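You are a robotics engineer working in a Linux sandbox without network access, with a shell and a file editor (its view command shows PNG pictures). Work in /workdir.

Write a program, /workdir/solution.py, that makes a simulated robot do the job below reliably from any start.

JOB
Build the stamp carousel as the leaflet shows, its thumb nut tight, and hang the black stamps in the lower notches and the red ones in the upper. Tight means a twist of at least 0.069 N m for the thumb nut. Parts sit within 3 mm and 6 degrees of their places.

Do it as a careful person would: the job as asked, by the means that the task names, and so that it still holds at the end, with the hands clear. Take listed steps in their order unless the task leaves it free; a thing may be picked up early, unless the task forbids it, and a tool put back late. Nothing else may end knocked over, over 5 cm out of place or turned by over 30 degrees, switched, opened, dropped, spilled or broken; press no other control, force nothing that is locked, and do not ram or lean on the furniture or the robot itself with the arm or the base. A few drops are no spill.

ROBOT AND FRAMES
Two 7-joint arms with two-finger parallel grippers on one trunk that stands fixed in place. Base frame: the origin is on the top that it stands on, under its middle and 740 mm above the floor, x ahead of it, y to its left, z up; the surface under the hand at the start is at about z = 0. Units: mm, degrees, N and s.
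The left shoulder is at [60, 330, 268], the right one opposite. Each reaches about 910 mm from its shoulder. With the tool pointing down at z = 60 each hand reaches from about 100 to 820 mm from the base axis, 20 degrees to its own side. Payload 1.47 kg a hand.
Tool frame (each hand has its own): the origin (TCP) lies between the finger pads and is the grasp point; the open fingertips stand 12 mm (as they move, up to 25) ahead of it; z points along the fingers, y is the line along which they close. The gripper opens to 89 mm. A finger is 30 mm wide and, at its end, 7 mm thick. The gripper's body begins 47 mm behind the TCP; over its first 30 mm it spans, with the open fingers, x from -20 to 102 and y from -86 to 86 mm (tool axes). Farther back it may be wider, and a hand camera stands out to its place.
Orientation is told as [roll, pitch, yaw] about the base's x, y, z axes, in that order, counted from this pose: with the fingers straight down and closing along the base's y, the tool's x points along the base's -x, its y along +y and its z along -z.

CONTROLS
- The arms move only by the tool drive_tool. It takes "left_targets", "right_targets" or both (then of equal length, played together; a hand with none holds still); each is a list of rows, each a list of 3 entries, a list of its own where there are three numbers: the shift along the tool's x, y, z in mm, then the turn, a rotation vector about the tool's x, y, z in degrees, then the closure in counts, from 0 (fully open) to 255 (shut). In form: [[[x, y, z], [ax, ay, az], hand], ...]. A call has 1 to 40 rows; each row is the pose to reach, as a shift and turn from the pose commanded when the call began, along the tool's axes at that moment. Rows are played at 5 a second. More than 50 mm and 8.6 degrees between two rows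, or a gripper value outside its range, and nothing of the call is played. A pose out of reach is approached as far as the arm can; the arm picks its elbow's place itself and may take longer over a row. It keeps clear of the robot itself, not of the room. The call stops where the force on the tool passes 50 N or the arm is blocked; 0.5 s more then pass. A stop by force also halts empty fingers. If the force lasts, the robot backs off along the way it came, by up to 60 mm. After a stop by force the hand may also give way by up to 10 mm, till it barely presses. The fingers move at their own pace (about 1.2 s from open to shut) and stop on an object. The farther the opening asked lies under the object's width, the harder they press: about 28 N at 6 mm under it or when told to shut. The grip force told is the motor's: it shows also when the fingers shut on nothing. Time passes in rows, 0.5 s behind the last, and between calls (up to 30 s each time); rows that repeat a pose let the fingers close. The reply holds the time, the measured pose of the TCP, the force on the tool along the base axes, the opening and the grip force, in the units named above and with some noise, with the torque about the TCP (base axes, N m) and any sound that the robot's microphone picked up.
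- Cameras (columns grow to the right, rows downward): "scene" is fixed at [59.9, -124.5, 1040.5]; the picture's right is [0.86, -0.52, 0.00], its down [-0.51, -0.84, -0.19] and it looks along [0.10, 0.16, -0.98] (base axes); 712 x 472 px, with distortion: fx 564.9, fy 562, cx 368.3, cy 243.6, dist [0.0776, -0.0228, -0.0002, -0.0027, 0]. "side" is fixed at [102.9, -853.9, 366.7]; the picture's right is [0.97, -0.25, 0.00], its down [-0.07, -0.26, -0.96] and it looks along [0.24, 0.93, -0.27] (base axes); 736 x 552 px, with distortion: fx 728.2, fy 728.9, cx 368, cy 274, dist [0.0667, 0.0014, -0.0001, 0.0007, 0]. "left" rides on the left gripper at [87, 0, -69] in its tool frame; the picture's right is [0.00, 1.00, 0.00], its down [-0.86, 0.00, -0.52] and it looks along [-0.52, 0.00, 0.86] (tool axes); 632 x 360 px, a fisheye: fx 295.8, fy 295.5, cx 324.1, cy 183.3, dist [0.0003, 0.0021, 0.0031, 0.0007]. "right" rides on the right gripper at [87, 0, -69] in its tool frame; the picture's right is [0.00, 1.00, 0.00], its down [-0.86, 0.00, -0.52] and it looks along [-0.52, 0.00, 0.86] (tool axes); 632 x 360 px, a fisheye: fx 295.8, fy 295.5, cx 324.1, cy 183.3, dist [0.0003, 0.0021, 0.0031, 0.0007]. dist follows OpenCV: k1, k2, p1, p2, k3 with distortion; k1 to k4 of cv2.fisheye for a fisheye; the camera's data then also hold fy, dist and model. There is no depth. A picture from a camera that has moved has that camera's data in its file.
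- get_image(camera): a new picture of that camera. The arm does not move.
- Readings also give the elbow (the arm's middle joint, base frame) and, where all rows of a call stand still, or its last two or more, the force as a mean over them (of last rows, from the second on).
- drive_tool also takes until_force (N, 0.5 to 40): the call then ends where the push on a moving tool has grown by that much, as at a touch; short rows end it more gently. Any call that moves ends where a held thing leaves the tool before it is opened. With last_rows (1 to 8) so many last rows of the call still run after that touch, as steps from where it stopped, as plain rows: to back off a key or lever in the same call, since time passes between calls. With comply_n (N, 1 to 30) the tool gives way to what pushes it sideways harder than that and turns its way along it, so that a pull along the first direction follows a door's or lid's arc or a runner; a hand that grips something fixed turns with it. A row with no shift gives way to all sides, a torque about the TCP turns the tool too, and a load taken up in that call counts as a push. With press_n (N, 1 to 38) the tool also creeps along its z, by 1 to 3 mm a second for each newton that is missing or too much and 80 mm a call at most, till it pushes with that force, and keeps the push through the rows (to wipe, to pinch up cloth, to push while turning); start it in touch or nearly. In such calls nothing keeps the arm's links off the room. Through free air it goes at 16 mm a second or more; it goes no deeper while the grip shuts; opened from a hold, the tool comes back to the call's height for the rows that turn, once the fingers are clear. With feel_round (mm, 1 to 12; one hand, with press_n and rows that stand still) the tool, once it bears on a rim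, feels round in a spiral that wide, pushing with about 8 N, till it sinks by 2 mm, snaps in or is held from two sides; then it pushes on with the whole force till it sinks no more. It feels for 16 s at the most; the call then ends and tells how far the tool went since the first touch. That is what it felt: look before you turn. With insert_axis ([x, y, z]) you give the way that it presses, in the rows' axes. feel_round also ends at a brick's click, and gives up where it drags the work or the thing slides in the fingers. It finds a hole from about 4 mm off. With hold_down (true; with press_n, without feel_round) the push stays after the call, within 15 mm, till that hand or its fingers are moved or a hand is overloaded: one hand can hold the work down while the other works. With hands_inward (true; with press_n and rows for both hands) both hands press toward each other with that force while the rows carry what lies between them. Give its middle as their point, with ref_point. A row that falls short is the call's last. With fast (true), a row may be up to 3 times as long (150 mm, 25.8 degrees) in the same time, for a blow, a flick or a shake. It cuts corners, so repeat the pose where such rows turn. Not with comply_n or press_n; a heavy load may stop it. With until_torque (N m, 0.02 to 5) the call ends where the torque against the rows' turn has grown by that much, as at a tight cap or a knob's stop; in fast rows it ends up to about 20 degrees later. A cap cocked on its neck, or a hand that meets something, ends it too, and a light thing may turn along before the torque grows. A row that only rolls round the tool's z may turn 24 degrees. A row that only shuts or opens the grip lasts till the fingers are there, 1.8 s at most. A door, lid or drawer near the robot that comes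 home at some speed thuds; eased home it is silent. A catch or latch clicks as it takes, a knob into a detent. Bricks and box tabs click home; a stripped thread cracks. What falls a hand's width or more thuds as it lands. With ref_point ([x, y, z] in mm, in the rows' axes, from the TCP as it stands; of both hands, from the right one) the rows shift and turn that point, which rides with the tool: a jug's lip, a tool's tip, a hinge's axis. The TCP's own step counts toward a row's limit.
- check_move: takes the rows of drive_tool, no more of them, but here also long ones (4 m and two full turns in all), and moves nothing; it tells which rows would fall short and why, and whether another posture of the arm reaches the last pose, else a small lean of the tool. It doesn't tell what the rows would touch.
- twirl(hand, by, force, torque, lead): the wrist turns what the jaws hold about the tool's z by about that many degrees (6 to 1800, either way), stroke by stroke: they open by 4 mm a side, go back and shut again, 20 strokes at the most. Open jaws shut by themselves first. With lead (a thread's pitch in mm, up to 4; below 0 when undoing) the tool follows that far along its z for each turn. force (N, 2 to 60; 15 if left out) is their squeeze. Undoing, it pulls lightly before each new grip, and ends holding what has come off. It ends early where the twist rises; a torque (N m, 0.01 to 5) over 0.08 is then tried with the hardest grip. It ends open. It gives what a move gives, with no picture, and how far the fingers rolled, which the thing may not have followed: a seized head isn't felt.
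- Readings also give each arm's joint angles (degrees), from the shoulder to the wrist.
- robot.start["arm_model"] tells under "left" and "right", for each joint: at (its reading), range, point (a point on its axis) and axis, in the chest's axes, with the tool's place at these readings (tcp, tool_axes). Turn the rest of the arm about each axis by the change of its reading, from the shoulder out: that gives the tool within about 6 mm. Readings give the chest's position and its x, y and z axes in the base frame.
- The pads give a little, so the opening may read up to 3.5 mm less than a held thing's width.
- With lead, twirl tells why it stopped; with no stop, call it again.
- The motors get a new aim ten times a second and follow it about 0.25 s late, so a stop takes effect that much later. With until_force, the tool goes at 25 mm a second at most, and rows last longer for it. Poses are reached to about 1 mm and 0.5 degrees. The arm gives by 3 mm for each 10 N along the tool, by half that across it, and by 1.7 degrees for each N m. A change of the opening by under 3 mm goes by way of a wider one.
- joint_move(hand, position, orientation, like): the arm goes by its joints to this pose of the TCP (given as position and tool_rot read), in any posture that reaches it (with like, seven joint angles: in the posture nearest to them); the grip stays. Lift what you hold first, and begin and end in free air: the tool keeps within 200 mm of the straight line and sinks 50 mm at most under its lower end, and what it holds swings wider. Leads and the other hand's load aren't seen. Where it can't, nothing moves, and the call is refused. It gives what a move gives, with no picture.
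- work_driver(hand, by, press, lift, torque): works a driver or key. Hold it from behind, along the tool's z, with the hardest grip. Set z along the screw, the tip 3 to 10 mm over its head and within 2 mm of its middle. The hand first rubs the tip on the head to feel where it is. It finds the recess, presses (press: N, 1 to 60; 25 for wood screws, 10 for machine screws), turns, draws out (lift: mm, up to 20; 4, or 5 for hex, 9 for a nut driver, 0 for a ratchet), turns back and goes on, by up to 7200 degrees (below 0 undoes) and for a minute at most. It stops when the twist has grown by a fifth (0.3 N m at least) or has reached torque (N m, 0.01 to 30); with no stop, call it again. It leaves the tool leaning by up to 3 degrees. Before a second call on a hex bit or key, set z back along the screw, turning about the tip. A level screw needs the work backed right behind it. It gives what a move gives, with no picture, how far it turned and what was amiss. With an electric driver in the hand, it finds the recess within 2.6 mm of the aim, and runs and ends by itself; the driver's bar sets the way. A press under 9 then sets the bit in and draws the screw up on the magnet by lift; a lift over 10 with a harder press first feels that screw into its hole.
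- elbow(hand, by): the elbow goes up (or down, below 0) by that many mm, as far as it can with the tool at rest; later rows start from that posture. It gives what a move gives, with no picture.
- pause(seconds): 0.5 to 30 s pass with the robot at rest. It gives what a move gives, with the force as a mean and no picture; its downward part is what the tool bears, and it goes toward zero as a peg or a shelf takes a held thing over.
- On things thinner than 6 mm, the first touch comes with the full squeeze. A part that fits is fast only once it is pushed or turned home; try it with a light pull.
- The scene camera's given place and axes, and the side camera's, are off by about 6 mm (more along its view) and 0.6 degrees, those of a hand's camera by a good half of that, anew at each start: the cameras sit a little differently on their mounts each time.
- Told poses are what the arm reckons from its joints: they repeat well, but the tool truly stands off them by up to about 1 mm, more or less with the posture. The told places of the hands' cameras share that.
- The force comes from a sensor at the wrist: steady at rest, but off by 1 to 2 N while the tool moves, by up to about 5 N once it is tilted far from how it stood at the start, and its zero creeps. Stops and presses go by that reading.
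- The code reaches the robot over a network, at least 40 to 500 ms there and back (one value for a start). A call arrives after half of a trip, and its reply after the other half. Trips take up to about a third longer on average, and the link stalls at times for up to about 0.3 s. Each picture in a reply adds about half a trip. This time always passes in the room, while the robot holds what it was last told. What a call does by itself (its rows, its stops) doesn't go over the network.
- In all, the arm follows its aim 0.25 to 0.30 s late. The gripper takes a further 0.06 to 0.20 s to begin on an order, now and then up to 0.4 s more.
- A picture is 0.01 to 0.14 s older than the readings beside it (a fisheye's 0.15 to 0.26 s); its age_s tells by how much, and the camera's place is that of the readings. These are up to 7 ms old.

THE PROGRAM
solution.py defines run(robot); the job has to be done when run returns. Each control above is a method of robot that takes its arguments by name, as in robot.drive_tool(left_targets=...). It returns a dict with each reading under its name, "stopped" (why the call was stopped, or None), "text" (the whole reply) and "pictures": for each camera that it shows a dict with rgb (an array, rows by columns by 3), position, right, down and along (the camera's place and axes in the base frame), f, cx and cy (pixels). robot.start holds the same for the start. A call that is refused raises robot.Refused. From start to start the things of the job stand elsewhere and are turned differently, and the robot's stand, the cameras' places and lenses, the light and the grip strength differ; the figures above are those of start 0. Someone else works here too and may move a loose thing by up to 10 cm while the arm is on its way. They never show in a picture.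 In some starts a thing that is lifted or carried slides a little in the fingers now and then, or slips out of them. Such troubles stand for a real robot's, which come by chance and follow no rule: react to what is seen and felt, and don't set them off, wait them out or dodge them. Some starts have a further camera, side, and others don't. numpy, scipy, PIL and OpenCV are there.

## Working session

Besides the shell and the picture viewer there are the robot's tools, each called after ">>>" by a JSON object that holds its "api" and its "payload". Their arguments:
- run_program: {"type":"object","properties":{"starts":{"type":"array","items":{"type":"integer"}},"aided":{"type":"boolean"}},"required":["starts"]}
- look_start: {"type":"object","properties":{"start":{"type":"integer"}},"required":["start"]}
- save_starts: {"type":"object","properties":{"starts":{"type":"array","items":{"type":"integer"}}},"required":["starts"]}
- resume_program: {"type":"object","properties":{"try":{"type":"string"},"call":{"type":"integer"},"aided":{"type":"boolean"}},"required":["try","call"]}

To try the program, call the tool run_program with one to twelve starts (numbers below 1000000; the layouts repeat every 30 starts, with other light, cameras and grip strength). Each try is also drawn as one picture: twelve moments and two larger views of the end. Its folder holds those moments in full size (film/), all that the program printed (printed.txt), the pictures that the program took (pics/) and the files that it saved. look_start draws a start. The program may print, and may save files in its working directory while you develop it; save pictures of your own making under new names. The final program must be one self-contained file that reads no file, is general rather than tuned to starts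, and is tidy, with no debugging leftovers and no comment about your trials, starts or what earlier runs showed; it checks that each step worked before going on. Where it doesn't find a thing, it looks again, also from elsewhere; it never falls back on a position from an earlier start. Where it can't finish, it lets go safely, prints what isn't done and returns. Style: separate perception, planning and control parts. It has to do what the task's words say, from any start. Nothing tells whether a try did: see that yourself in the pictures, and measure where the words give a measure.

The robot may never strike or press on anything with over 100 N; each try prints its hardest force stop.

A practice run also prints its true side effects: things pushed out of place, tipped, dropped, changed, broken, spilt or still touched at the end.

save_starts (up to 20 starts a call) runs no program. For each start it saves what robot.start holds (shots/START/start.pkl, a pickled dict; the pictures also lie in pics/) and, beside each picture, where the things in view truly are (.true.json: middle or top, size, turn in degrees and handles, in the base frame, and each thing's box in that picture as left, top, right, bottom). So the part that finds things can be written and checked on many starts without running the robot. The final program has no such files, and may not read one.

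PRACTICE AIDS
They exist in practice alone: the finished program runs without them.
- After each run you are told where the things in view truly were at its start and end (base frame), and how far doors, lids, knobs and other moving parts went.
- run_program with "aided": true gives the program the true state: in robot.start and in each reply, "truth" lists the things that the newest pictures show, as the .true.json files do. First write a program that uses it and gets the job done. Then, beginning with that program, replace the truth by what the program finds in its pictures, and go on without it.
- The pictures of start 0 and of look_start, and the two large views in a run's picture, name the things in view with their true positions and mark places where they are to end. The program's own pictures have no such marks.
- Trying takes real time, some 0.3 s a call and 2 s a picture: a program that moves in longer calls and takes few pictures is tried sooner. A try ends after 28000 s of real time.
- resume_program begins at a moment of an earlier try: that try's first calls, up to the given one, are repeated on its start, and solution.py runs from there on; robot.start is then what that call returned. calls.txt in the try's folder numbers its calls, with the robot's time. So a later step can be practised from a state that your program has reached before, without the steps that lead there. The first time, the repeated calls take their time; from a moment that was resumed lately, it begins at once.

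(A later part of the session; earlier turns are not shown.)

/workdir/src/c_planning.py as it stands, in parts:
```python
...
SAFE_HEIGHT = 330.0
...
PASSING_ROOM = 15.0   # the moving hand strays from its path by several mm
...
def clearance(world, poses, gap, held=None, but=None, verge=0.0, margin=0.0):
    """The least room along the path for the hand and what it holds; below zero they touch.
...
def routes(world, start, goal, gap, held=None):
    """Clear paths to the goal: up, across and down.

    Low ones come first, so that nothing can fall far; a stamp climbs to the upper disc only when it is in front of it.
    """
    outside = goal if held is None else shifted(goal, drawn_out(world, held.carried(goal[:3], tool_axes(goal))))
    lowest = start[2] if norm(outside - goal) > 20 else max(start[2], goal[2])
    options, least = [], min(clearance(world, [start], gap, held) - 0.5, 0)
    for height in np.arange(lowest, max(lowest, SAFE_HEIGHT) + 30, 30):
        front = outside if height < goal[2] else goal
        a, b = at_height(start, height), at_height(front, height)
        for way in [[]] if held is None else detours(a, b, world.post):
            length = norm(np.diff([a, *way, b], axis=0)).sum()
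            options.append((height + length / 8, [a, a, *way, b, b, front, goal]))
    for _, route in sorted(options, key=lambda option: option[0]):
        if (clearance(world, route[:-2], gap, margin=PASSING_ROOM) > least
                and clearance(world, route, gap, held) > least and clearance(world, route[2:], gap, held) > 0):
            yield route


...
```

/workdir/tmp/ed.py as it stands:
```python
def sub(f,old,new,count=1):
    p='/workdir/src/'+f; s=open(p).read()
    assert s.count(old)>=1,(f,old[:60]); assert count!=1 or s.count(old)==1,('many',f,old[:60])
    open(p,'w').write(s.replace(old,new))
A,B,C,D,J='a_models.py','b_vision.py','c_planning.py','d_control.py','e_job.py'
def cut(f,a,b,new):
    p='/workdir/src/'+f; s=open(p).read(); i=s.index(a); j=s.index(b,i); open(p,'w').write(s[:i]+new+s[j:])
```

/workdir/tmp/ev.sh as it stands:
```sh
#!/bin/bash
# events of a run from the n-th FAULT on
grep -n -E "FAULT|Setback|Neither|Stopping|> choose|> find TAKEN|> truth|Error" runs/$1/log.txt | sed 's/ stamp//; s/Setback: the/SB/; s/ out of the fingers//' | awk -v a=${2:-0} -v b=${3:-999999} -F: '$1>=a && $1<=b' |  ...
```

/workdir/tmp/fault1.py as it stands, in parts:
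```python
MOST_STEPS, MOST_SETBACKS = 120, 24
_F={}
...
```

```bash
cd /workdir/tmp && cat > e25.py <<'EOF'
from ed import *
sub(C,'''        if (clearance(world, route[:-2], gap, margin=PASSING_ROOM) > least
                and clearance(world, route, gap, held) > least and clearance(world, route[2:], gap, held) > 0):
            yield route''','''        roomy = route[0][2] >= SAFE_HEIGHT or clearance(world, route[:-2], gap, margin=PASSING_ROOM) > least
        if roomy and clearance(world, route, gap, held) > least and clearance(world, route[2:], gap, held) > 0:
            yield route''')
EOF
python3 e25.py; cd ..; grep -n -A24 "^def routes" src/c_planning.py; cat build.py; sed -i 's/SEED=5/SEED=6/; s/_F\[.drops.\]<6/_F["drops"]<4/; s/^MOST_STEPS, MOST_SETBACKS = 120, 24/MOST_STEPS, MOST_SETBACKS = 70, 16/' tmp/fault1.py; python3 build.py dev tmp/fault1.py
```

```text
167:def routes(world, start, goal, gap, held=None):
168-    """Clear paths to the goal: up, across and down.
169-
170-    Low ones come first, so that nothing can fall far; a stamp climbs to the upper disc only when it is in front of it.
171-    """
172-    outside = goal if held is None else shifted(goal, drawn_out(world, held.carried(goal[:3], tool_axes(goal))))
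173-    lowest = start[2] if norm(outside - goal) > 20 else max(start[2], goal[2])
174-    options, least = [], min(clearance(world, [start], gap, held) - 0.5, 0)
175-    for height in np.arange(lowest, max(lowest, SAFE_HEIGHT) + 30, 30):
176-        front = outside if height < goal[2] else goal
177-        a, b = at_height(start, height), at_height(front, height)
178-        for way in [[]] if held is None else detours(a, b, world.post):
179-            length = norm(np.diff([a, *way, b], axis=0)).sum()
180-            options.append((height + length / 8, [a, a, *way, b, b, front, goal]))
181-    for _, route in sorted(options, key=lambda option: option[0]):
182-        roomy = route[0][2] >= SAFE_HEIGHT or clearance(world, route[:-2], gap, margin=PASSING_ROOM) > least
183-        if roomy and clearance(world, route, gap, held) > least and clearance(world, route[2:], gap, held) > 0:
184-            yield route
185-
186-
187-def ways_up(world, trail, gap, held, shoulder):
188-    """Ways for the hand from the end of its trail into free air, the clear ones first.
189-
190-    It rises where it is, after backing off, or after going back along the trail; a stretched arm draws in as it rises.
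191-    """
import sys,glob
s=''.join(open(f).read() for f in sorted(glob.glob('/workdir/src/[a-e]_*.py')))
if len(sys.argv)>1:
    s+=open('/workdir/devwrap.py').read()
    for f in sys.argv[2:]: s+='\n'+open(f).read()
open('/workdir/solution.py','w').write(s); compile(s,'solution.py','exec'); print(len(s.split('\n')),'lines')
2155 lines
```

>>> {"api": "run_program", "payload": {"starts": [150,151,152,153,154,155,156,157,158,159,160,161], "aided": true}}

```text
start 150: the program ran to its end; ended at 812 s after 564 calls; force stops 0; side effects: none; picture: runs/033_start150/film.png
truly, at the start (base frame, mm): carousel foot middle [271.0, -16.0, 107.0], turned -87.0 degrees; spacer sleeve middle [356.0, 93.0, 41.0], turned -87.0 degrees; large notched disc middle [294.0, 230.0, 17.0], turned -87.0 degrees; black rubber stamp middle [202.0, -145.0, 41.0], turned -87.0 degrees; black rubber stamp middle [208.0, -264.0, 41.0], turned -87.0 degrees; black rubber stamp middle [280.0, -201.0, 41.0], turned -87.0 degrees; black rubber stamp middle [285.0, -321.0, 41.0], turned -87.0 degrees; black rubber stamp middle [352.0, -137.0, 41.0], turned -87.0 degrees; black rubber stamp middle [357.0, -257.0, 41.0], turned -87.0 degrees; spacer sleeve middle [161.0, 284.0, 41.0], turned -87.0 degrees; small notched disc middle [195.0, 110.0, 17.0], turned -87.0 degrees; red rubber stamp middle [205.0, -205.0, 41.0], turned -87.0 degrees; red rubber stamp middle [210.0, -324.0, 41.0], turned -87.0 degrees; red rubber stamp middle [277.0, -141.0, 41.0], turned -87.0 degrees; red rubber stamp middle [282.0, -261.0, 41.0], turned -87.0 degrees; thumb nut middle [165.0, 214.0, 26.0], turned -87.0 degrees
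truly, at the end (base frame, mm): carousel foot middle [271.0, -16.0, 107.0], turned -87.0 degrees; spacer sleeve middle [271.0, -16.0, 59.0], turned -86.0 degrees; large notched disc middle [271.0, -16.0, 100.0], turned -87.0 degrees; black rubber stamp middle [202.0, -145.0, 41.0], turned -87.0 degrees; black rubber stamp middle [208.0, -264.0, 41.0], turned -87.0 degrees; black rubber stamp middle [280.0, -201.0, 41.0], turned -87.0 degrees; black rubber stamp middle [285.0, -321.0, 41.0], turned -87.0 degrees; black rubber stamp middle [352.0, -137.0, 41.0], turned -87.0 degrees; black rubber stamp middle [357.0, -257.0, 41.0], turned -87.0 degrees; spacer sleeve middle [270.0, -16.0, 142.0], turned -30.0 degrees; small notched disc middle [271.0, -16.0, 183.0], turned -87.0 degrees; red rubber stamp middle [205.0, -205.0, 41.0], turned -87.0 degrees; red rubber stamp middle [210.0, -324.0, 41.0], turned -87.0 degrees; red rubber stamp middle [277.0, -141.0, 41.0], turned -87.0 degrees; red rubber stamp middle [282.0, -261.0, 41.0], turned -87.0 degrees; thumb nut middle [72.0, -58.0, 14.0], turned -151.0 degrees
sim 811.7 real 938 cpu 98 calls 560; setbacks: 4 [] Not done: the thumb nut is not on the post; the thumb nut is not tight; 6 black stamp(s) not hung; 4 red stamp(s) not hung.

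start 151: the program ran to its end; ended at 2565 s after 1354 calls; force stops 0; side effects: none; picture: runs/033_start151/film.png
truly, at the start (base frame, mm): carousel foot middle [298.0, -14.0, 107.0], turned -91.0 degrees; spacer sleeve middle [389.0, 90.0, 41.0], turned -91.0 degrees; large notched disc middle [336.0, 231.0, 17.0], turned -91.0 degrees; black rubber stamp middle [221.0, -138.0, 41.0], turned -91.0 degrees; black rubber stamp middle [219.0, -258.0, 41.0], turned -91.0 degrees; black rubber stamp middle [295.0, -199.0, 41.0], turned -91.0 degrees; black rubber stamp middle [293.0, -319.0, 41.0], turned -91.0 degrees; black rubber stamp middle [371.0, -140.0, 41.0], turned -91.0 degrees; black rubber stamp middle [369.0, -260.0, 41.0], turned -91.0 degrees; spacer sleeve middle [207.0, 293.0, 41.0], turned -91.0 degrees; small notched disc middle [229.0, 117.0, 17.0], turned -91.0 degrees; red rubber stamp middle [220.0, -198.0, 41.0], turned -91.0 degrees; red rubber stamp middle [218.0, -318.0, 41.0], turned -91.0 degrees; red rubber stamp middle [296.0, -139.0, 41.0], turned -91.0 degrees; red rubber stamp middle [294.0, -259.0, 41.0], turned -91.0 degrees; thumb nut middle [206.0, 223.0, 26.0], turned -91.0 degrees
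truly, at the end (base frame, mm): carousel foot middle [298.0, -13.0, 107.0], turned -91.0 degrees; spacer sleeve middle [298.0, -12.0, 58.0], turned -89.0 degrees; large notched disc middle [298.0, -12.0, 100.0], turned -92.0 degrees; black rubber stamp middle [355.0, -49.0, 82.0], turned 135.0 degrees; black rubber stamp middle [295.0, -80.0, 82.0], turned -14.0 degrees; black rubber stamp middle [300.0, 56.0, 82.0], turned -3.0 degrees; black rubber stamp middle [237.0, -43.0, 82.0], turned 117.0 degrees; black rubber stamp middle [359.0, 20.0, 82.0], turned -63.0 degrees; black rubber stamp middle [240.0, 24.0, 82.0], turned 52.0 degrees; spacer sleeve middle [298.0, -13.0, 141.0], turned -80.0 degrees; small notched disc middle [298.0, -12.0, 183.0], turned -92.0 degrees; red rubber stamp middle [299.0, 24.0, 165.0], turned -10.0 degrees; red rubber stamp middle [297.0, -49.0, 165.0], turned 176.0 degrees; red rubber stamp middle [336.0, -13.0, 165.0], turned -95.0 degrees; red rubber stamp middle [260.0, -10.0, 165.0], turned 87.0 degrees; thumb nut middle [298.0, -13.0, 209.0], turned 170.0 degrees
sim 2565.1 real 2786 cpu 154 calls 1350; setbacks: 4 [] The carousel is built and all ten stamps hang.

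start 152: the program ran to its end; ended at 1679 s after 1029 calls; force stops 0; side effects: none; picture: runs/033_start152/film.png
truly, at the start (base frame, mm): carousel foot middle [325.0, -11.0, 107.0], turned -89.0 degrees; spacer sleeve middle [413.0, 95.0, 41.0], turned -89.0 degrees; large notched disc middle [356.0, 234.0, 17.0], turned -89.0 degrees; black rubber stamp middle [252.0, -137.0, 41.0], turned -89.0 degrees; black rubber stamp middle [254.0, -257.0, 41.0], turned -89.0 degrees; black rubber stamp middle [328.0, -196.0, 41.0], turned -89.0 degrees; black rubber stamp middle [330.0, -316.0, 41.0], turned -89.0 degrees; black rubber stamp middle [402.0, -135.0, 41.0], turned -89.0 degrees; black rubber stamp middle [404.0, -255.0, 41.0], turned -89.0 degrees; spacer sleeve middle [225.0, 292.0, 41.0], turned -89.0 degrees; small notched disc middle [253.0, 118.0, 17.0], turned -89.0 degrees; red rubber stamp middle [253.0, -197.0, 41.0], turned -89.0 degrees; red rubber stamp middle [255.0, -317.0, 41.0], turned -89.0 degrees; red rubber stamp middle [327.0, -136.0, 41.0], turned -89.0 degrees; red rubber stamp middle [329.0, -256.0, 41.0], turned -89.0 degrees; thumb nut middle [226.0, 222.0, 26.0], turned -89.0 degrees
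truly, at the end (base frame, mm): carousel foot middle [326.0, -10.0, 107.0], turned -90.0 degrees; spacer sleeve middle [325.0, -10.0, 58.0], turned -90.0 degrees; large notched disc middle [326.0, -10.0, 100.0], turned -91.0 degrees; black rubber stamp middle [386.0, 23.0, 82.0], turned -60.0 degrees; black rubber stamp middle [267.0, -43.0, 82.0], turned 120.0 degrees; black rubber stamp middle [328.0, 58.0, 82.0], turned 1.0 degrees; black rubber stamp middle [326.0, -79.0, 82.0], turned -147.0 degrees; black rubber stamp middle [385.0, -45.0, 82.0], turned -119.0 degrees; black rubber stamp middle [268.0, 25.0, 82.0], turned 61.0 degrees; spacer sleeve middle [327.0, -10.0, 141.0], turned -76.0 degrees; small notched disc middle [327.0, -10.0, 183.0], turned -91.0 degrees; red rubber stamp middle [326.0, 27.0, 165.0], turned 0.0 degrees; red rubber stamp middle [327.0, -48.0, 165.0], turned -180.0 degrees; red rubber stamp middle [364.0, -11.0, 165.0], turned -89.0 degrees; red rubber stamp middle [289.0, -10.0, 165.0], turned 91.0 degrees; thumb nut middle [326.0, -10.0, 209.0], turned 168.0 degrees
sim 1678.7 real 1974 cpu 93 calls 1025; setbacks: 2 [] The carousel is built and all ten stamps hang.

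start 153: the program ran to its end; ended at 1499 s after 959 calls; force stops 0; side effects: none; picture: runs/033_start153/film.png
truly, at the start (base frame, mm): carousel foot middle [286.0, -15.0, 107.0], turned -88.0 degrees; spacer sleeve middle [372.0, 93.0, 41.0], turned -88.0 degrees; large notched disc middle [312.0, 231.0, 17.0], turned -88.0 degrees; black rubber stamp middle [216.0, -143.0, 41.0], turned -88.0 degrees; black rubber stamp middle [220.0, -263.0, 41.0], turned -88.0 degrees; black rubber stamp middle [293.0, -200.0, 41.0], turned -88.0 degrees; black rubber stamp middle [298.0, -320.0, 41.0], turned -88.0 degrees; black rubber stamp middle [366.0, -137.0, 41.0], turned -88.0 degrees; black rubber stamp middle [370.0, -257.0, 41.0], turned -88.0 degrees; spacer sleeve middle [180.0, 286.0, 41.0], turned -88.0 degrees; small notched disc middle [211.0, 112.0, 17.0], turned -88.0 degrees; red rubber stamp middle [218.0, -203.0, 41.0], turned -88.0 degrees; red rubber stamp middle [223.0, -323.0, 41.0], turned -88.0 degrees; red rubber stamp middle [291.0, -140.0, 41.0], turned -88.0 degrees; red rubber stamp middle [295.0, -260.0, 41.0], turned -88.0 degrees; thumb nut middle [182.0, 216.0, 26.0], turned -88.0 degrees
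truly, at the end (base frame, mm): carousel foot middle [287.0, -14.0, 107.0], turned -89.0 degrees; spacer sleeve middle [287.0, -14.0, 141.0], turned 174.0 degrees; large notched disc middle [287.0, -14.0, 100.0], turned -96.0 degrees; black rubber stamp middle [294.0, 54.0, 82.0], turned -3.0 degrees; black rubber stamp middle [343.0, -53.0, 82.0], turned -123.0 degrees; black rubber stamp middle [231.0, 25.0, 82.0], turned 56.0 degrees; black rubber stamp middle [281.0, -81.0, 82.0], turned 177.0 degrees; black rubber stamp middle [348.0, 14.0, 82.0], turned -64.0 degrees; black rubber stamp middle [225.0, -42.0, 82.0], turned 122.0 degrees; spacer sleeve middle [287.0, -14.0, 58.0], turned -44.0 degrees; small notched disc middle [287.0, -14.0, 183.0], turned -96.0 degrees; red rubber stamp middle [291.0, 24.0, 165.0], turned -4.0 degrees; red rubber stamp middle [284.0, -50.0, 165.0], turned 177.0 degrees; red rubber stamp middle [325.0, -18.0, 165.0], turned -94.0 degrees; red rubber stamp middle [250.0, -10.0, 165.0], turned 87.0 degrees; thumb nut middle [287.0, -14.0, 209.0], turned 175.0 degrees
sim 1498.7 real 1755 cpu 90 calls 955; setbacks: 7 ['the left hand did not get where it w', 'the left hand did not get where it w', 'the small disc found nothing to sit '] The carousel is built and all ten stamps hang.

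start 154: the program ran to its end; ended at 1857 s after 1257 calls; force stops 0; side effects: none; picture: runs/033_start154/film.png
truly, at the start (base frame, mm): carousel foot middle [300.0, -19.0, 107.0], turned -87.0 degrees; spacer sleeve middle [384.0, 90.0, 41.0], turned -87.0 degrees; large notched disc middle [322.0, 227.0, 17.0], turned -87.0 degrees; black rubber stamp middle [231.0, -148.0, 41.0], turned -87.0 degrees; black rubber stamp middle [238.0, -268.0, 41.0], turned -87.0 degrees; black rubber stamp middle [309.0, -204.0, 41.0], turned -87.0 degrees; black rubber stamp middle [316.0, -324.0, 41.0], turned -87.0 degrees; black rubber stamp middle [381.0, -140.0, 41.0], turned -87.0 degrees; black rubber stamp middle [387.0, -260.0, 41.0], turned -87.0 degrees; spacer sleeve middle [189.0, 280.0, 41.0], turned -87.0 degrees; small notched disc middle [223.0, 107.0, 17.0], turned -87.0 degrees; red rubber stamp middle [234.0, -208.0, 41.0], turned -87.0 degrees; red rubber stamp middle [241.0, -328.0, 41.0], turned -87.0 degrees; red rubber stamp middle [306.0, -144.0, 41.0], turned -87.0 degrees; red rubber stamp middle [312.0, -264.0, 41.0], turned -87.0 degrees; thumb nut middle [193.0, 210.0, 26.0], turned -87.0 degrees
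truly, at the end (base frame, mm): carousel foot middle [300.0, -19.0, 107.0], turned -88.0 degrees; spacer sleeve middle [301.0, -19.0, 58.0], turned -89.0 degrees; large notched disc middle [301.0, -19.0, 100.0], turned -89.0 degrees; black rubber stamp middle [361.0, -51.0, 82.0], turned -115.0 degrees; black rubber stamp middle [302.0, -87.0, 82.0], turned 103.0 degrees; black rubber stamp middle [359.0, 17.0, 82.0], turned -53.0 degrees; black rubber stamp middle [242.0, 15.0, 82.0], turned 64.0 degrees; black rubber stamp middle [242.0, -53.0, 82.0], turned 171.0 degrees; black rubber stamp middle [300.0, 49.0, 82.0], turned 4.0 degrees; spacer sleeve middle [301.0, -18.0, 141.0], turned -58.0 degrees; small notched disc middle [301.0, -19.0, 183.0], turned -89.0 degrees; red rubber stamp middle [299.0, 20.0, 165.0], turned 4.0 degrees; red rubber stamp middle [301.0, -56.0, 165.0], turned -176.0 degrees; red rubber stamp middle [338.0, -18.0, 165.0], turned -81.0 degrees; red rubber stamp middle [264.0, -19.0, 165.0], turned 80.0 degrees; thumb nut middle [300.0, -19.0, 209.0], turned 173.0 degrees
sim 1857.3 real 2195 cpu 123 calls 1253; setbacks: 6 ['the right hand did not get where it ', 'the black stamp is not where it was.'] The carousel is built and all ten stamps hang.

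start 155: the program ran to its end; ended at 1949 s after 1290 calls; force stops 0; side effects: none; picture: runs/033_start155/film.png
truly, at the start (base frame, mm): carousel foot middle [287.0, -15.0, 107.0], turned -90.0 degrees; spacer sleeve middle [377.0, 90.0, 41.0], turned -90.0 degrees; large notched disc middle [322.0, 230.0, 17.0], turned -90.0 degrees; black rubber stamp middle [212.0, -140.0, 41.0], turned -90.0 degrees; black rubber stamp middle [212.0, -260.0, 41.0], turned -90.0 degrees; black rubber stamp middle [287.0, -200.0, 41.0], turned -90.0 degrees; black rubber stamp middle [287.0, -320.0, 41.0], turned -90.0 degrees; black rubber stamp middle [362.0, -140.0, 41.0], turned -90.0 degrees; black rubber stamp middle [362.0, -260.0, 41.0], turned -90.0 degrees; spacer sleeve middle [192.0, 290.0, 41.0], turned -90.0 degrees; small notched disc middle [217.0, 115.0, 17.0], turned -90.0 degrees; red rubber stamp middle [212.0, -200.0, 41.0], turned -90.0 degrees; red rubber stamp middle [212.0, -320.0, 41.0], turned -90.0 degrees; red rubber stamp middle [287.0, -140.0, 41.0], turned -90.0 degrees; red rubber stamp middle [287.0, -260.0, 41.0], turned -90.0 degrees; thumb nut middle [192.0, 220.0, 26.0], turned -90.0 degrees
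truly, at the end (base frame, mm): carousel foot middle [288.0, -13.0, 107.0], turned -92.0 degrees; spacer sleeve middle [288.0, -13.0, 58.0], turned -90.0 degrees; large notched disc middle [288.0, -12.0, 100.0], turned -93.0 degrees; black rubber stamp middle [285.0, -81.0, 82.0], turned -140.0 degrees; black rubber stamp middle [345.0, -49.0, 82.0], turned -127.0 degrees; black rubber stamp middle [291.0, 56.0, 82.0], turned -5.0 degrees; black rubber stamp middle [232.0, 25.0, 82.0], turned 57.0 degrees; black rubber stamp middle [348.0, 18.0, 82.0], turned -63.0 degrees; black rubber stamp middle [227.0, -43.0, 82.0], turned 115.0 degrees; spacer sleeve middle [288.0, -13.0, 141.0], turned -77.0 degrees; small notched disc middle [288.0, -13.0, 183.0], turned -92.0 degrees; red rubber stamp middle [289.0, 25.0, 165.0], turned -4.0 degrees; red rubber stamp middle [287.0, -50.0, 165.0], turned 178.0 degrees; red rubber stamp middle [325.0, -14.0, 165.0], turned -93.0 degrees; red rubber stamp middle [250.0, -11.0, 165.0], turned 88.0 degrees; thumb nut middle [288.0, -13.0, 209.0], turned -131.0 degrees
sim 1949.0 real 2325 cpu 149 calls 1286; setbacks: 5 ['the thumb nut is not where it was.'] The carousel is built and all ten stamps hang.

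start 156: the program ran to its end; ended at 1798 s after 912 calls; force stops 0; side effects: none; picture: runs/033_start156/film.png
truly, at the start (base frame, mm): carousel foot middle [297.0, -15.0, 107.0], turned -90.0 degrees; spacer sleeve middle [388.0, 89.0, 41.0], turned -90.0 degrees; large notched disc middle [334.0, 229.0, 17.0], turned -90.0 degrees; black rubber stamp middle [222.0, -140.0, 41.0], turned -90.0 degrees; black rubber stamp middle [221.0, -260.0, 41.0], turned -90.0 degrees; black rubber stamp middle [297.0, -200.0, 41.0], turned -90.0 degrees; black rubber stamp middle [296.0, -320.0, 41.0], turned -90.0 degrees; black rubber stamp middle [372.0, -141.0, 41.0], turned -90.0 degrees; black rubber stamp middle [371.0, -261.0, 41.0], turned -90.0 degrees; spacer sleeve middle [204.0, 290.0, 41.0], turned -90.0 degrees; small notched disc middle [228.0, 115.0, 17.0], turned -90.0 degrees; red rubber stamp middle [222.0, -200.0, 41.0], turned -90.0 degrees; red rubber stamp middle [221.0, -320.0, 41.0], turned -90.0 degrees; red rubber stamp middle [297.0, -140.0, 41.0], turned -90.0 degrees; red rubber stamp middle [296.0, -260.0, 41.0], turned -90.0 degrees; thumb nut middle [203.0, 220.0, 26.0], turned -90.0 degrees
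truly, at the end (base frame, mm): carousel foot middle [298.0, -15.0, 107.0], turned -92.0 degrees; spacer sleeve middle [298.0, -15.0, 58.0], turned -64.0 degrees; large notched disc middle [298.0, -16.0, 100.0], turned -92.0 degrees; black rubber stamp middle [359.0, 17.0, 82.0], turned -60.0 degrees; black rubber stamp middle [238.0, -48.0, 82.0], turned 117.0 degrees; black rubber stamp middle [300.0, 53.0, 82.0], turned -2.0 degrees; black rubber stamp middle [296.0, -83.0, 82.0], turned 177.0 degrees; black rubber stamp middle [356.0, -52.0, 82.0], turned -122.0 degrees; black rubber stamp middle [240.0, 21.0, 82.0], turned 57.0 degrees; spacer sleeve middle [298.0, -15.0, 141.0], turned -89.0 degrees; small notched disc middle [298.0, -16.0, 183.0], turned -92.0 degrees; red rubber stamp middle [299.0, 22.0, 165.0], turned -10.0 degrees; red rubber stamp middle [296.0, -52.0, 165.0], turned 178.0 degrees; red rubber stamp middle [336.0, -18.0, 165.0], turned -92.0 degrees; red rubber stamp middle [261.0, -15.0, 165.0], turned 87.0 degrees; thumb nut middle [298.0, -15.0, 209.0], turned 168.0 degrees
sim 1798.2 real 2114 cpu 91 calls 908; setbacks: 4 [] The carousel is built and all ten stamps hang.

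start 157: the program ran to its end; ended at 1933 s after 1190 calls; force stops 0; side effects: none; picture: runs/033_start157/film.png
truly, at the start (base frame, mm): carousel foot middle [315.0, -19.0, 107.0], turned -90.0 degrees; spacer sleeve middle [405.0, 86.0, 41.0], turned -90.0 degrees; large notched disc middle [351.0, 226.0, 17.0], turned -90.0 degrees; black rubber stamp middle [239.0, -143.0, 41.0], turned -90.0 degrees; black rubber stamp middle [239.0, -263.0, 41.0], turned -90.0 degrees; black rubber stamp middle [314.0, -204.0, 41.0], turned -90.0 degrees; black rubber stamp middle [314.0, -324.0, 41.0], turned -90.0 degrees; black rubber stamp middle [389.0, -144.0, 41.0], turned -90.0 degrees; black rubber stamp middle [389.0, -264.0, 41.0], turned -90.0 degrees; spacer sleeve middle [221.0, 287.0, 41.0], turned -90.0 degrees; small notched disc middle [245.0, 111.0, 17.0], turned -90.0 degrees; red rubber stamp middle [239.0, -203.0, 41.0], turned -90.0 degrees; red rubber stamp middle [239.0, -323.0, 41.0], turned -90.0 degrees; red rubber stamp middle [314.0, -144.0, 41.0], turned -90.0 degrees; red rubber stamp middle [314.0, -264.0, 41.0], turned -90.0 degrees; thumb nut middle [221.0, 217.0, 26.0], turned -90.0 degrees
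truly, at the end (base frame, mm): carousel foot middle [315.0, -18.0, 107.0], turned -91.0 degrees; spacer sleeve middle [315.0, -19.0, 58.0], turned -89.0 degrees; large notched disc middle [315.0, -18.0, 100.0], turned -92.0 degrees; black rubber stamp middle [359.0, 11.0, 32.0], turned -60.0 degrees; black rubber stamp middle [-40.0, -172.0, 15.0], turned 60.0 degrees; black rubber stamp middle [318.0, 50.0, 82.0], turned -2.0 degrees; black rubber stamp middle [255.0, -50.0, 82.0], turned 118.0 degrees; black rubber stamp middle [374.0, -54.0, 82.0], turned -135.0 degrees; black rubber stamp middle [257.0, 17.0, 82.0], turned 58.0 degrees; spacer sleeve middle [315.0, -18.0, 141.0], turned -77.0 degrees; small notched disc middle [315.0, -19.0, 183.0], turned -92.0 degrees; red rubber stamp middle [316.0, 18.0, 165.0], turned -2.0 degrees; red rubber stamp middle [315.0, -56.0, 165.0], turned 177.0 degrees; red rubber stamp middle [353.0, -20.0, 165.0], turned -62.0 degrees; red rubber stamp middle [278.0, -18.0, 165.0], turned 87.0 degrees; thumb nut middle [315.0, -18.0, 209.0], turned 167.0 degrees
sim 1932.7 real 2338 cpu 238 calls 1186; setbacks: 5 ['the black stamp is not where it was.'] Not done: 2 black stamp(s) not hung.

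start 158: the program ran to its end; ended at 798 s after 500 calls; force stops 0; side effects: none; picture: runs/033_start158/film.png
truly, at the start (base frame, mm): carousel foot middle [285.0, -17.0, 107.0], turned -88.0 degrees; spacer sleeve middle [371.0, 91.0, 41.0], turned -88.0 degrees; large notched disc middle [311.0, 229.0, 17.0], turned -88.0 degrees; black rubber stamp middle [214.0, -145.0, 41.0], turned -88.0 degrees; black rubber stamp middle [219.0, -265.0, 41.0], turned -88.0 degrees; black rubber stamp middle [292.0, -202.0, 41.0], turned -88.0 degrees; black rubber stamp middle [296.0, -322.0, 41.0], turned -88.0 degrees; black rubber stamp middle [364.0, -139.0, 41.0], turned -88.0 degrees; black rubber stamp middle [369.0, -259.0, 41.0], turned -88.0 degrees; spacer sleeve middle [178.0, 284.0, 41.0], turned -88.0 degrees; small notched disc middle [210.0, 110.0, 17.0], turned -88.0 degrees; red rubber stamp middle [217.0, -205.0, 41.0], turned -88.0 degrees; red rubber stamp middle [221.0, -325.0, 41.0], turned -88.0 degrees; red rubber stamp middle [289.0, -142.0, 41.0], turned -88.0 degrees; red rubber stamp middle [294.0, -262.0, 41.0], turned -88.0 degrees; thumb nut middle [181.0, 214.0, 26.0], turned -88.0 degrees
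truly, at the end (base frame, mm): carousel foot middle [285.0, -17.0, 107.0], turned -88.0 degrees; spacer sleeve middle [284.0, -17.0, 59.0], turned -87.0 degrees; large notched disc middle [286.0, 156.0, 18.0], turned 102.0 degrees; black rubber stamp middle [214.0, -145.0, 41.0], turned -88.0 degrees; black rubber stamp middle [219.0, -265.0, 41.0], turned -88.0 degrees; black rubber stamp middle [292.0, -202.0, 41.0], turned -88.0 degrees; black rubber stamp middle [296.0, -322.0, 41.0], turned -88.0 degrees; black rubber stamp middle [364.0, -139.0, 41.0], turned -88.0 degrees; black rubber stamp middle [369.0, -259.0, 41.0], turned -88.0 degrees; spacer sleeve middle [178.0, 284.0, 41.0], turned -88.0 degrees; small notched disc middle [210.0, 110.0, 17.0], turned -88.0 degrees; red rubber stamp middle [217.0, -205.0, 41.0], turned -88.0 degrees; red rubber stamp middle [221.0, -325.0, 41.0], turned -88.0 degrees; red rubber stamp middle [289.0, -142.0, 41.0], turned -88.0 degrees; red rubber stamp middle [294.0, -262.0, 41.0], turned -88.0 degrees; thumb nut middle [181.0, 214.0, 26.0], turned -88.0 degrees
sim 798.0 real 889 cpu 132 calls 499; setbacks: 4 ['something is in the way of the large', 'something is in the way of the large', 'something is in the way of the large'] Not done: the large disc is not on the post; the sleeve is not on the post; the small disc is not on the post; the thumb nut is not on the post; the thumb nut is not tight; 6 black stamp(s) not hung;

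start 159: the program ran to its end; ended at 2704 s after 1784 calls; force stops 0; side effects: none; picture: runs/033_start159/film.png
truly, at the start (base frame, mm): carousel foot middle [318.0, -11.0, 107.0], turned -88.0 degrees; spacer sleeve middle [404.0, 97.0, 41.0], turned -88.0 degrees; large notched disc middle [345.0, 235.0, 17.0], turned -88.0 degrees; black rubber stamp middle [247.0, -138.0, 41.0], turned -88.0 degrees; black rubber stamp middle [251.0, -258.0, 41.0], turned -88.0 degrees; black rubber stamp middle [324.0, -196.0, 41.0], turned -88.0 degrees; black rubber stamp middle [328.0, -316.0, 41.0], turned -88.0 degrees; black rubber stamp middle [397.0, -133.0, 41.0], turned -88.0 degrees; black rubber stamp middle [401.0, -253.0, 41.0], turned -88.0 degrees; spacer sleeve middle [213.0, 291.0, 41.0], turned -88.0 degrees; small notched disc middle [244.0, 117.0, 17.0], turned -88.0 degrees; red rubber stamp middle [249.0, -198.0, 41.0], turned -88.0 degrees; red rubber stamp middle [253.0, -318.0, 41.0], turned -88.0 degrees; red rubber stamp middle [322.0, -136.0, 41.0], turned -88.0 degrees; red rubber stamp middle [326.0, -256.0, 41.0], turned -88.0 degrees; thumb nut middle [215.0, 221.0, 26.0], turned -88.0 degrees
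truly, at the end (base frame, mm): carousel foot middle [318.0, -10.0, 107.0], turned -88.0 degrees; spacer sleeve middle [317.0, -11.0, 58.0], turned -88.0 degrees; large notched disc middle [317.0, -11.0, 100.0], turned -89.0 degrees; black rubber stamp middle [319.0, -78.0, 82.0], turned -143.0 degrees; black rubber stamp middle [376.0, 25.0, 82.0], turned -57.0 degrees; black rubber stamp middle [258.0, 23.0, 82.0], turned 5.0 degrees; black rubber stamp middle [315.0, 58.0, 82.0], turned 4.0 degrees; black rubber stamp middle [377.0, -44.0, 82.0], turned -117.0 degrees; black rubber stamp middle [259.0, -45.0, 82.0], turned -137.0 degrees; spacer sleeve middle [318.0, -11.0, 141.0], turned -74.0 degrees; small notched disc middle [318.0, -11.0, 183.0], turned -88.0 degrees; red rubber stamp middle [355.0, -9.0, 165.0], turned -80.0 degrees; red rubber stamp middle [280.0, -11.0, 165.0], turned 88.0 degrees; red rubber stamp middle [320.0, -49.0, 165.0], turned 170.0 degrees; red rubber stamp middle [316.0, 27.0, 165.0], turned 4.0 degrees; thumb nut middle [318.0, -10.0, 209.0], turned 178.0 degrees
sim 2704.3 real 2971 cpu 250 calls 1780; setbacks: 5 [] The carousel is built and all ten stamps hang.

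start 160: the program ran to its end; ended at 3206 s after 1972 calls; force stops 0; side effects: none; picture: runs/033_start160/film.png
truly, at the start (base frame, mm): carousel foot middle [290.0, -18.0, 107.0], turned -89.0 degrees; spacer sleeve middle [377.0, 89.0, 41.0], turned -89.0 degrees; large notched disc middle [318.0, 228.0, 17.0], turned -89.0 degrees; black rubber stamp middle [218.0, -145.0, 41.0], turned -89.0 degrees; black rubber stamp middle [221.0, -265.0, 41.0], turned -89.0 degrees; black rubber stamp middle [294.0, -203.0, 41.0], turned -89.0 degrees; black rubber stamp middle [297.0, -323.0, 41.0], turned -89.0 degrees; black rubber stamp middle [368.0, -141.0, 41.0], turned -89.0 degrees; black rubber stamp middle [371.0, -261.0, 41.0], turned -89.0 degrees; spacer sleeve middle [187.0, 285.0, 41.0], turned -89.0 degrees; small notched disc middle [216.0, 110.0, 17.0], turned -89.0 degrees; red rubber stamp middle [219.0, -205.0, 41.0], turned -89.0 degrees; red rubber stamp middle [222.0, -325.0, 41.0], turned -89.0 degrees; red rubber stamp middle [293.0, -143.0, 41.0], turned -89.0 degrees; red rubber stamp middle [296.0, -263.0, 41.0], turned -89.0 degrees; thumb nut middle [189.0, 215.0, 26.0], turned -89.0 degrees
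truly, at the end (base frame, mm): carousel foot middle [289.0, -16.0, 107.0], turned -89.0 degrees; spacer sleeve middle [289.0, -16.0, 141.0], turned 3.0 degrees; large notched disc middle [288.0, -16.0, 100.0], turned -90.0 degrees; black rubber stamp middle [347.0, -50.0, 82.0], turned -119.0 degrees; black rubber stamp middle [288.0, 52.0, 82.0], turned 7.0 degrees; black rubber stamp middle [348.0, 17.0, 82.0], turned -59.0 degrees; black rubber stamp middle [229.0, 18.0, 82.0], turned 62.0 degrees; black rubber stamp middle [229.0, -51.0, 82.0], turned 154.0 degrees; black rubber stamp middle [288.0, -84.0, 82.0], turned -133.0 degrees; spacer sleeve middle [288.0, -16.0, 58.0], turned -60.0 degrees; small notched disc middle [288.0, -16.0, 183.0], turned -88.0 degrees; red rubber stamp middle [288.0, 21.0, 165.0], turned 3.0 degrees; red rubber stamp middle [289.0, -53.0, 165.0], turned -178.0 degrees; red rubber stamp middle [326.0, -15.0, 165.0], turned -84.0 degrees; red rubber stamp middle [251.0, -17.0, 165.0], turned 78.0 degrees; thumb nut middle [289.0, -16.0, 209.0], turned 174.0 degrees
sim 3206.4 real 3301 cpu 375 calls 1969; setbacks: 7 ['the sleeve is not where it was.', 'the right hand did not get where it '] The carousel is built and all ten stamps hang.

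start 161: the program ran to its end; ended at 618 s after 388 calls; force stops 0; side effects: none; picture: runs/033_start161/film.png
truly, at the start (base frame, mm): carousel foot middle [300.0, -15.0, 107.0], turned -90.0 degrees; spacer sleeve middle [390.0, 90.0, 41.0], turned -90.0 degrees; large notched disc middle [335.0, 230.0, 17.0], turned -90.0 degrees; black rubber stamp middle [225.0, -140.0, 41.0], turned -90.0 degrees; black rubber stamp middle [225.0, -260.0, 41.0], turned -90.0 degrees; black rubber stamp middle [300.0, -200.0, 41.0], turned -90.0 degrees; black rubber stamp middle [300.0, -320.0, 41.0], turned -90.0 degrees; black rubber stamp middle [375.0, -140.0, 41.0], turned -90.0 degrees; black rubber stamp middle [375.0, -260.0, 41.0], turned -90.0 degrees; spacer sleeve middle [205.0, 290.0, 41.0], turned -90.0 degrees; small notched disc middle [230.0, 115.0, 17.0], turned -90.0 degrees; red rubber stamp middle [225.0, -200.0, 41.0], turned -90.0 degrees; red rubber stamp middle [225.0, -320.0, 41.0], turned -90.0 degrees; red rubber stamp middle [300.0, -140.0, 41.0], turned -90.0 degrees; red rubber stamp middle [300.0, -260.0, 41.0], turned -90.0 degrees; thumb nut middle [205.0, 220.0, 26.0], turned -90.0 degrees
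truly, at the end (base frame, mm): carousel foot middle [300.0, -15.0, 107.0], turned -90.0 degrees; spacer sleeve middle [300.0, -15.0, 59.0], turned -88.0 degrees; large notched disc middle [300.0, -15.0, 101.0], turned -90.0 degrees; black rubber stamp middle [225.0, -140.0, 41.0], turned -90.0 degrees; black rubber stamp middle [225.0, -260.0, 41.0], turned -90.0 degrees; black rubber stamp middle [300.0, -200.0, 41.0], turned -90.0 degrees; black rubber stamp middle [300.0, -320.0, 41.0], turned -90.0 degrees; black rubber stamp middle [375.0, -140.0, 41.0], turned -90.0 degrees; black rubber stamp middle [375.0, -260.0, 41.0], turned -90.0 degrees; spacer sleeve middle [300.0, -14.0, 143.0], turned -79.0 degrees; small notched disc middle [271.0, 50.0, 100.0], turned -89.0 degrees; red rubber stamp middle [225.0, -200.0, 41.0], turned -90.0 degrees; red rubber stamp middle [225.0, -320.0, 41.0], turned -90.0 degrees; red rubber stamp middle [300.0, -140.0, 41.0], turned -90.0 degrees; red rubber stamp middle [300.0, -260.0, 41.0], turned -90.0 degrees; thumb nut middle [205.0, 220.0, 26.0], turned -90.0 degrees
sim 618.4 real 782 cpu 100 calls 387; setbacks: 1 [] Not done: the small disc is not on the post; the thumb nut is not on the post; the thumb nut is not tight; 6 black stamp(s) not hung; 4 red stamp(s) not hung.
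```

```bash
cd /workdir; for s in 150 158 161 157; do echo == $s; tmp/ev.sh 033_start$s | grep -v "choose.*lean 0 az 0 az" | cut -c1-150 | tail -32; done
```

```text
== 150
1:FAULT mode stack
71:FAULT drop sleeve stack>travel 15
73:SB sleeve slipped.
85:  > find TAKEN 0.78 330,63,40 sleev e=-0.8,-0.9,-0.5
87:  > truth []
151:FAULT drop large disc stack>travel 4
153:SB large disc slipped.
164:  > find TAKEN 0.96 292,231,16 large e=-0.2,-0.0,-0.6 y0.4
172:  > truth []
247:FAULT drop sleeve stack>travel 35
249:SB sleeve slipped.
283:  > truth []
368:FAULT drop thumb nut stack>travel 14
370:SB thumb nut slipped.
480:  > truth [('thumb', [72.0, -58.0, 14.0], 71, -151.0)]
481:Stopping: the thumb nut is lost or cannot be taken.
== 158
1:FAULT mode stack
111:FAULT drop large disc stack>travel 26
113:SB large disc slipped.
177:  > find TAKEN 0.75 286,157,17 large e=1.0,0.0,-1.0 y-0.5 l0/177
184:  > truth [('large', [285.0, 157.0, 18.0], 177, 100.0)]
210:Setback: something is in the way of the large disc.
222:  > truth [('large', [285.0, 157.0, 18.0], 177, 100.0)]
248:Setback: something is in the way of the large disc.
260:  > truth [('large', [285.0, 157.0, 18.0], 177, 100.0)]
286:Setback: something is in the way of the large disc.
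428:  > find TAKEN 0.74 287,157,17 large e=0.5,0.6,-1.0 y0.6 l0/177
434:  > truth [('large', [286.0, 156.0, 18.0], 177, 102.0)]
435:Stopping: the large disc is lost or cannot be taken.
== 161
1:FAULT mode stack
191:FAULT drop small disc stack>travel 19
193:SB small disc slipped.
372:  > truth [('large', [300.0, -15.0, 101.0], 4, -90.0), ('small', [271.0, 50.0, 100.0], 4, -89.0)]
373:Stopping: the small disc is lost or cannot be taken.
== 157
1:FAULT modes
380:FAULT drop black hang>travel 3
382:SB black slipped.
404:  > find TAKEN 0.75 398,-119,41 black e=-0.0,0.4,-0.4
406:  > truth []
481:FAULT drop black hang>slide_home 1
483:SB black slipped.
630:  > find TAKEN 0.55 371,-10,21 black e=11.9,-19.8,-10.9 l105/79
632:  > truth [('black', [359.0, 10.0, 32.0], 79, -60.0)]
701:FAULT drop black hang>travel 3
703:SB black slipped.
714:  > find TAKEN 0.75 388,-264,41 black e=0.3,0.4,-0.4
716:  > truth [('black', [359.0, 10.0, 32.0], 79, -60.0)]
786:FAULT drop black hang>travel 19
788:SB black slipped.
937:  > find TAKEN 0.55 371,-8,21 black e=12.3,-19.0,-10.6 l104/79
940:  > truth [('black', [359.0, 11.0, 32.0], 79, -60.0), ('black', [-40.0, -172.0, 15.0], 97, 60.0)]
986:  > choose black 371,-8,21 lean 104 az -99 None
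991:  > choose black 371,-8,21 lean 104 az -99 az -144 tilt 39 h 6 open 77 MAKESHIFT way 61,44,99
1005:SB black is not where it was.
1027:  > truth [('black', [359.0, 11.0, 32.0], 79, -60.0), ('black', [-40.0, -172.0, 15.0], 97, 60.0)]
```

```bash
cd /workdir && python3 - <<'EOF'
import cv2,glob,numpy as np
ims=[]
for s,box in ((150,None),(157,None),(158,None),(161,None)):
    im=cv2.imread(f'runs/033_start{s}/film.png')[600:1000,:640]; cv2.putText(im,str(s),(25,20),0,0.7,(0,255,0),2); ims.append(im)
cv2.imwrite('tmp/o.png',np.vstack([np.hstack(ims[:2]),np.hstack(ims[2:])]))
EOF
sed -n 185,193p runs/033_start161/log.txt | cut -c1-220; grep -n "IMAGE" runs/033_start161/log.txt | sed -n 28,44p | cut -c1-90; sed -n 364,371p runs/033_start150/log.txt | cut -c1-200; sed -n 108,114p runs/033_start158/log.txt | cut -c1-200
```

```text
   score confirm small 0.89
   score confirm small 0.95
  # confirm small e=-0.0,0.2,0.0 y0.0
207 317.5 l drive until_force=5 229.6,116.5,38.5,254.9,5.2 F 0.6,0.2,0.2 Tz 0.0 g 44.8 q 48,-14,3,171,14,21,113 
208 319.4 l drive 229.7,116.4,38.6,254.9,5.3 F 0.5,0.1,0.4 Tz 0.01 g 23.2 q 48,-14,3,171,14,21,113 
209 320.7 l drive 230.1,116.1,78.3,254.9,5.1 F 0.4,0.4,-0.3 Tz 0.0 g 23.2 q 46,-25,5,170,11,32,116 
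FAULT drop small disc stack>travel 19
211 328.8 l drive 300.1,-12.9,259.8,254.5,5.2 F 0.3,0.3,0.0 Tz 0.01 g 17.1 q 43,-13,9,126,7,64,124 
Setback: the small disc slipped out of the fingers.
162:187 IMAGE 27 stack>measure_carousel>looks
164:191 IMAGE 28 stack>measure_carousel>looks
174:200 IMAGE 29 stack>fetch>pick
179:203 IMAGE 30 stack>fetch>pick
184:206 IMAGE 31 stack>fetch>pick
199:221 IMAGE 32 recover>take_stock>take_stock>looks
201:225 IMAGE 33 recover>take_stock>take_stock>looks
203:229 IMAGE 34 recover>take_stock>take_stock>looks
216:236 IMAGE 35 recover>take_stock>take_stock>looks
218:240 IMAGE 36 recover>take_stock>take_stock>looks
220:244 IMAGE 37 recover>take_stock>take_stock>looks
227:251 IMAGE 38 recover>take_stock>take_stock>looks
229:255 IMAGE 39 recover>take_stock>take_stock>looks
238:265 IMAGE 40 recover>take_stock>take_stock>looks
240:269 IMAGE 41 recover>take_stock>take_stock>looks
242:273 IMAGE 42 recover>take_stock>take_stock>looks
254:280 IMAGE 43 recover>take_stock>take_stock>looks
  # confirm thumb e=0.5,0.1,-0.8
391 574.7 r drive until_force=5 165.4,213.7,54.3,-214.9,0.0 F 0.3,0.7,-0.3 Tz 0.01 g 52.1 q 76,29,3,108,-2,43,115 
392 576.5 r drive 165.4,213.8,54.3,-214.9,0.0 F 0.4,0.3,0.1 Tz 0.0 g 31.6 q 76,29,3,108,-2,43,115 
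393 577.9 r drive 165.4,214.2,94.7,-214.9,-0.1 F 0.1,0.3,-0.3 Tz 0.0 g 31.6 q 76,25,3,106,-2,49,115 
FAULT drop thumb nut stack>travel 14
395 584.3 r drive 199.0,141.7,274.5,-181.9,-0.1 F 0.3,0.8,0.0 Tz 0.01 g 24.0 q 69,3,5,106,-0,71,76 
Setback: the thumb nut slipped out of the fingers.
397 587.0 r drive 199.0,141.7,275.4,-181.9,-0.1 F 0.6,0.6,0.0 Tz 0.0 g 40.0 q 69,3,5,106,-0,71,76 
131 210.7 l drive until_force=5 313.2,232.6,42.5,239.9,34.9 F 0.4,0.3,-0.1 Tz -0.01 g 44.4 q 15,-0,-14,155,40,51,28 
132 212.6 l drive 313.1,232.6,42.4,240.4,34.9 F 0.4,0.5,0.2 Tz -0.04 g 23.2 q 15,-0,-14,156,40,51,28 
133 213.9 l drive 312.6,232.7,82.5,240.3,34.9 F 0.5,0.4,-0.9 Tz -0.02 g 23.2 q 14,-9,-14,156,34,57,36 
FAULT drop large disc stack>travel 26
135 222.6 l drive 287.0,-13.4,264.5,240.4,35.0 F 0.4,0.2,0.1 Tz -0.02 g 16.8 q 26,-19,13,136,44,65,78 
Setback: the large disc slipped out of the fingers.
137 225.5 l drive 287.0,-13.4,264.5,240.4,35.0 F 0.6,0.3,0.0 Tz -0.04 g 39.6 q 26,-19,13,136,44,65,78 
```

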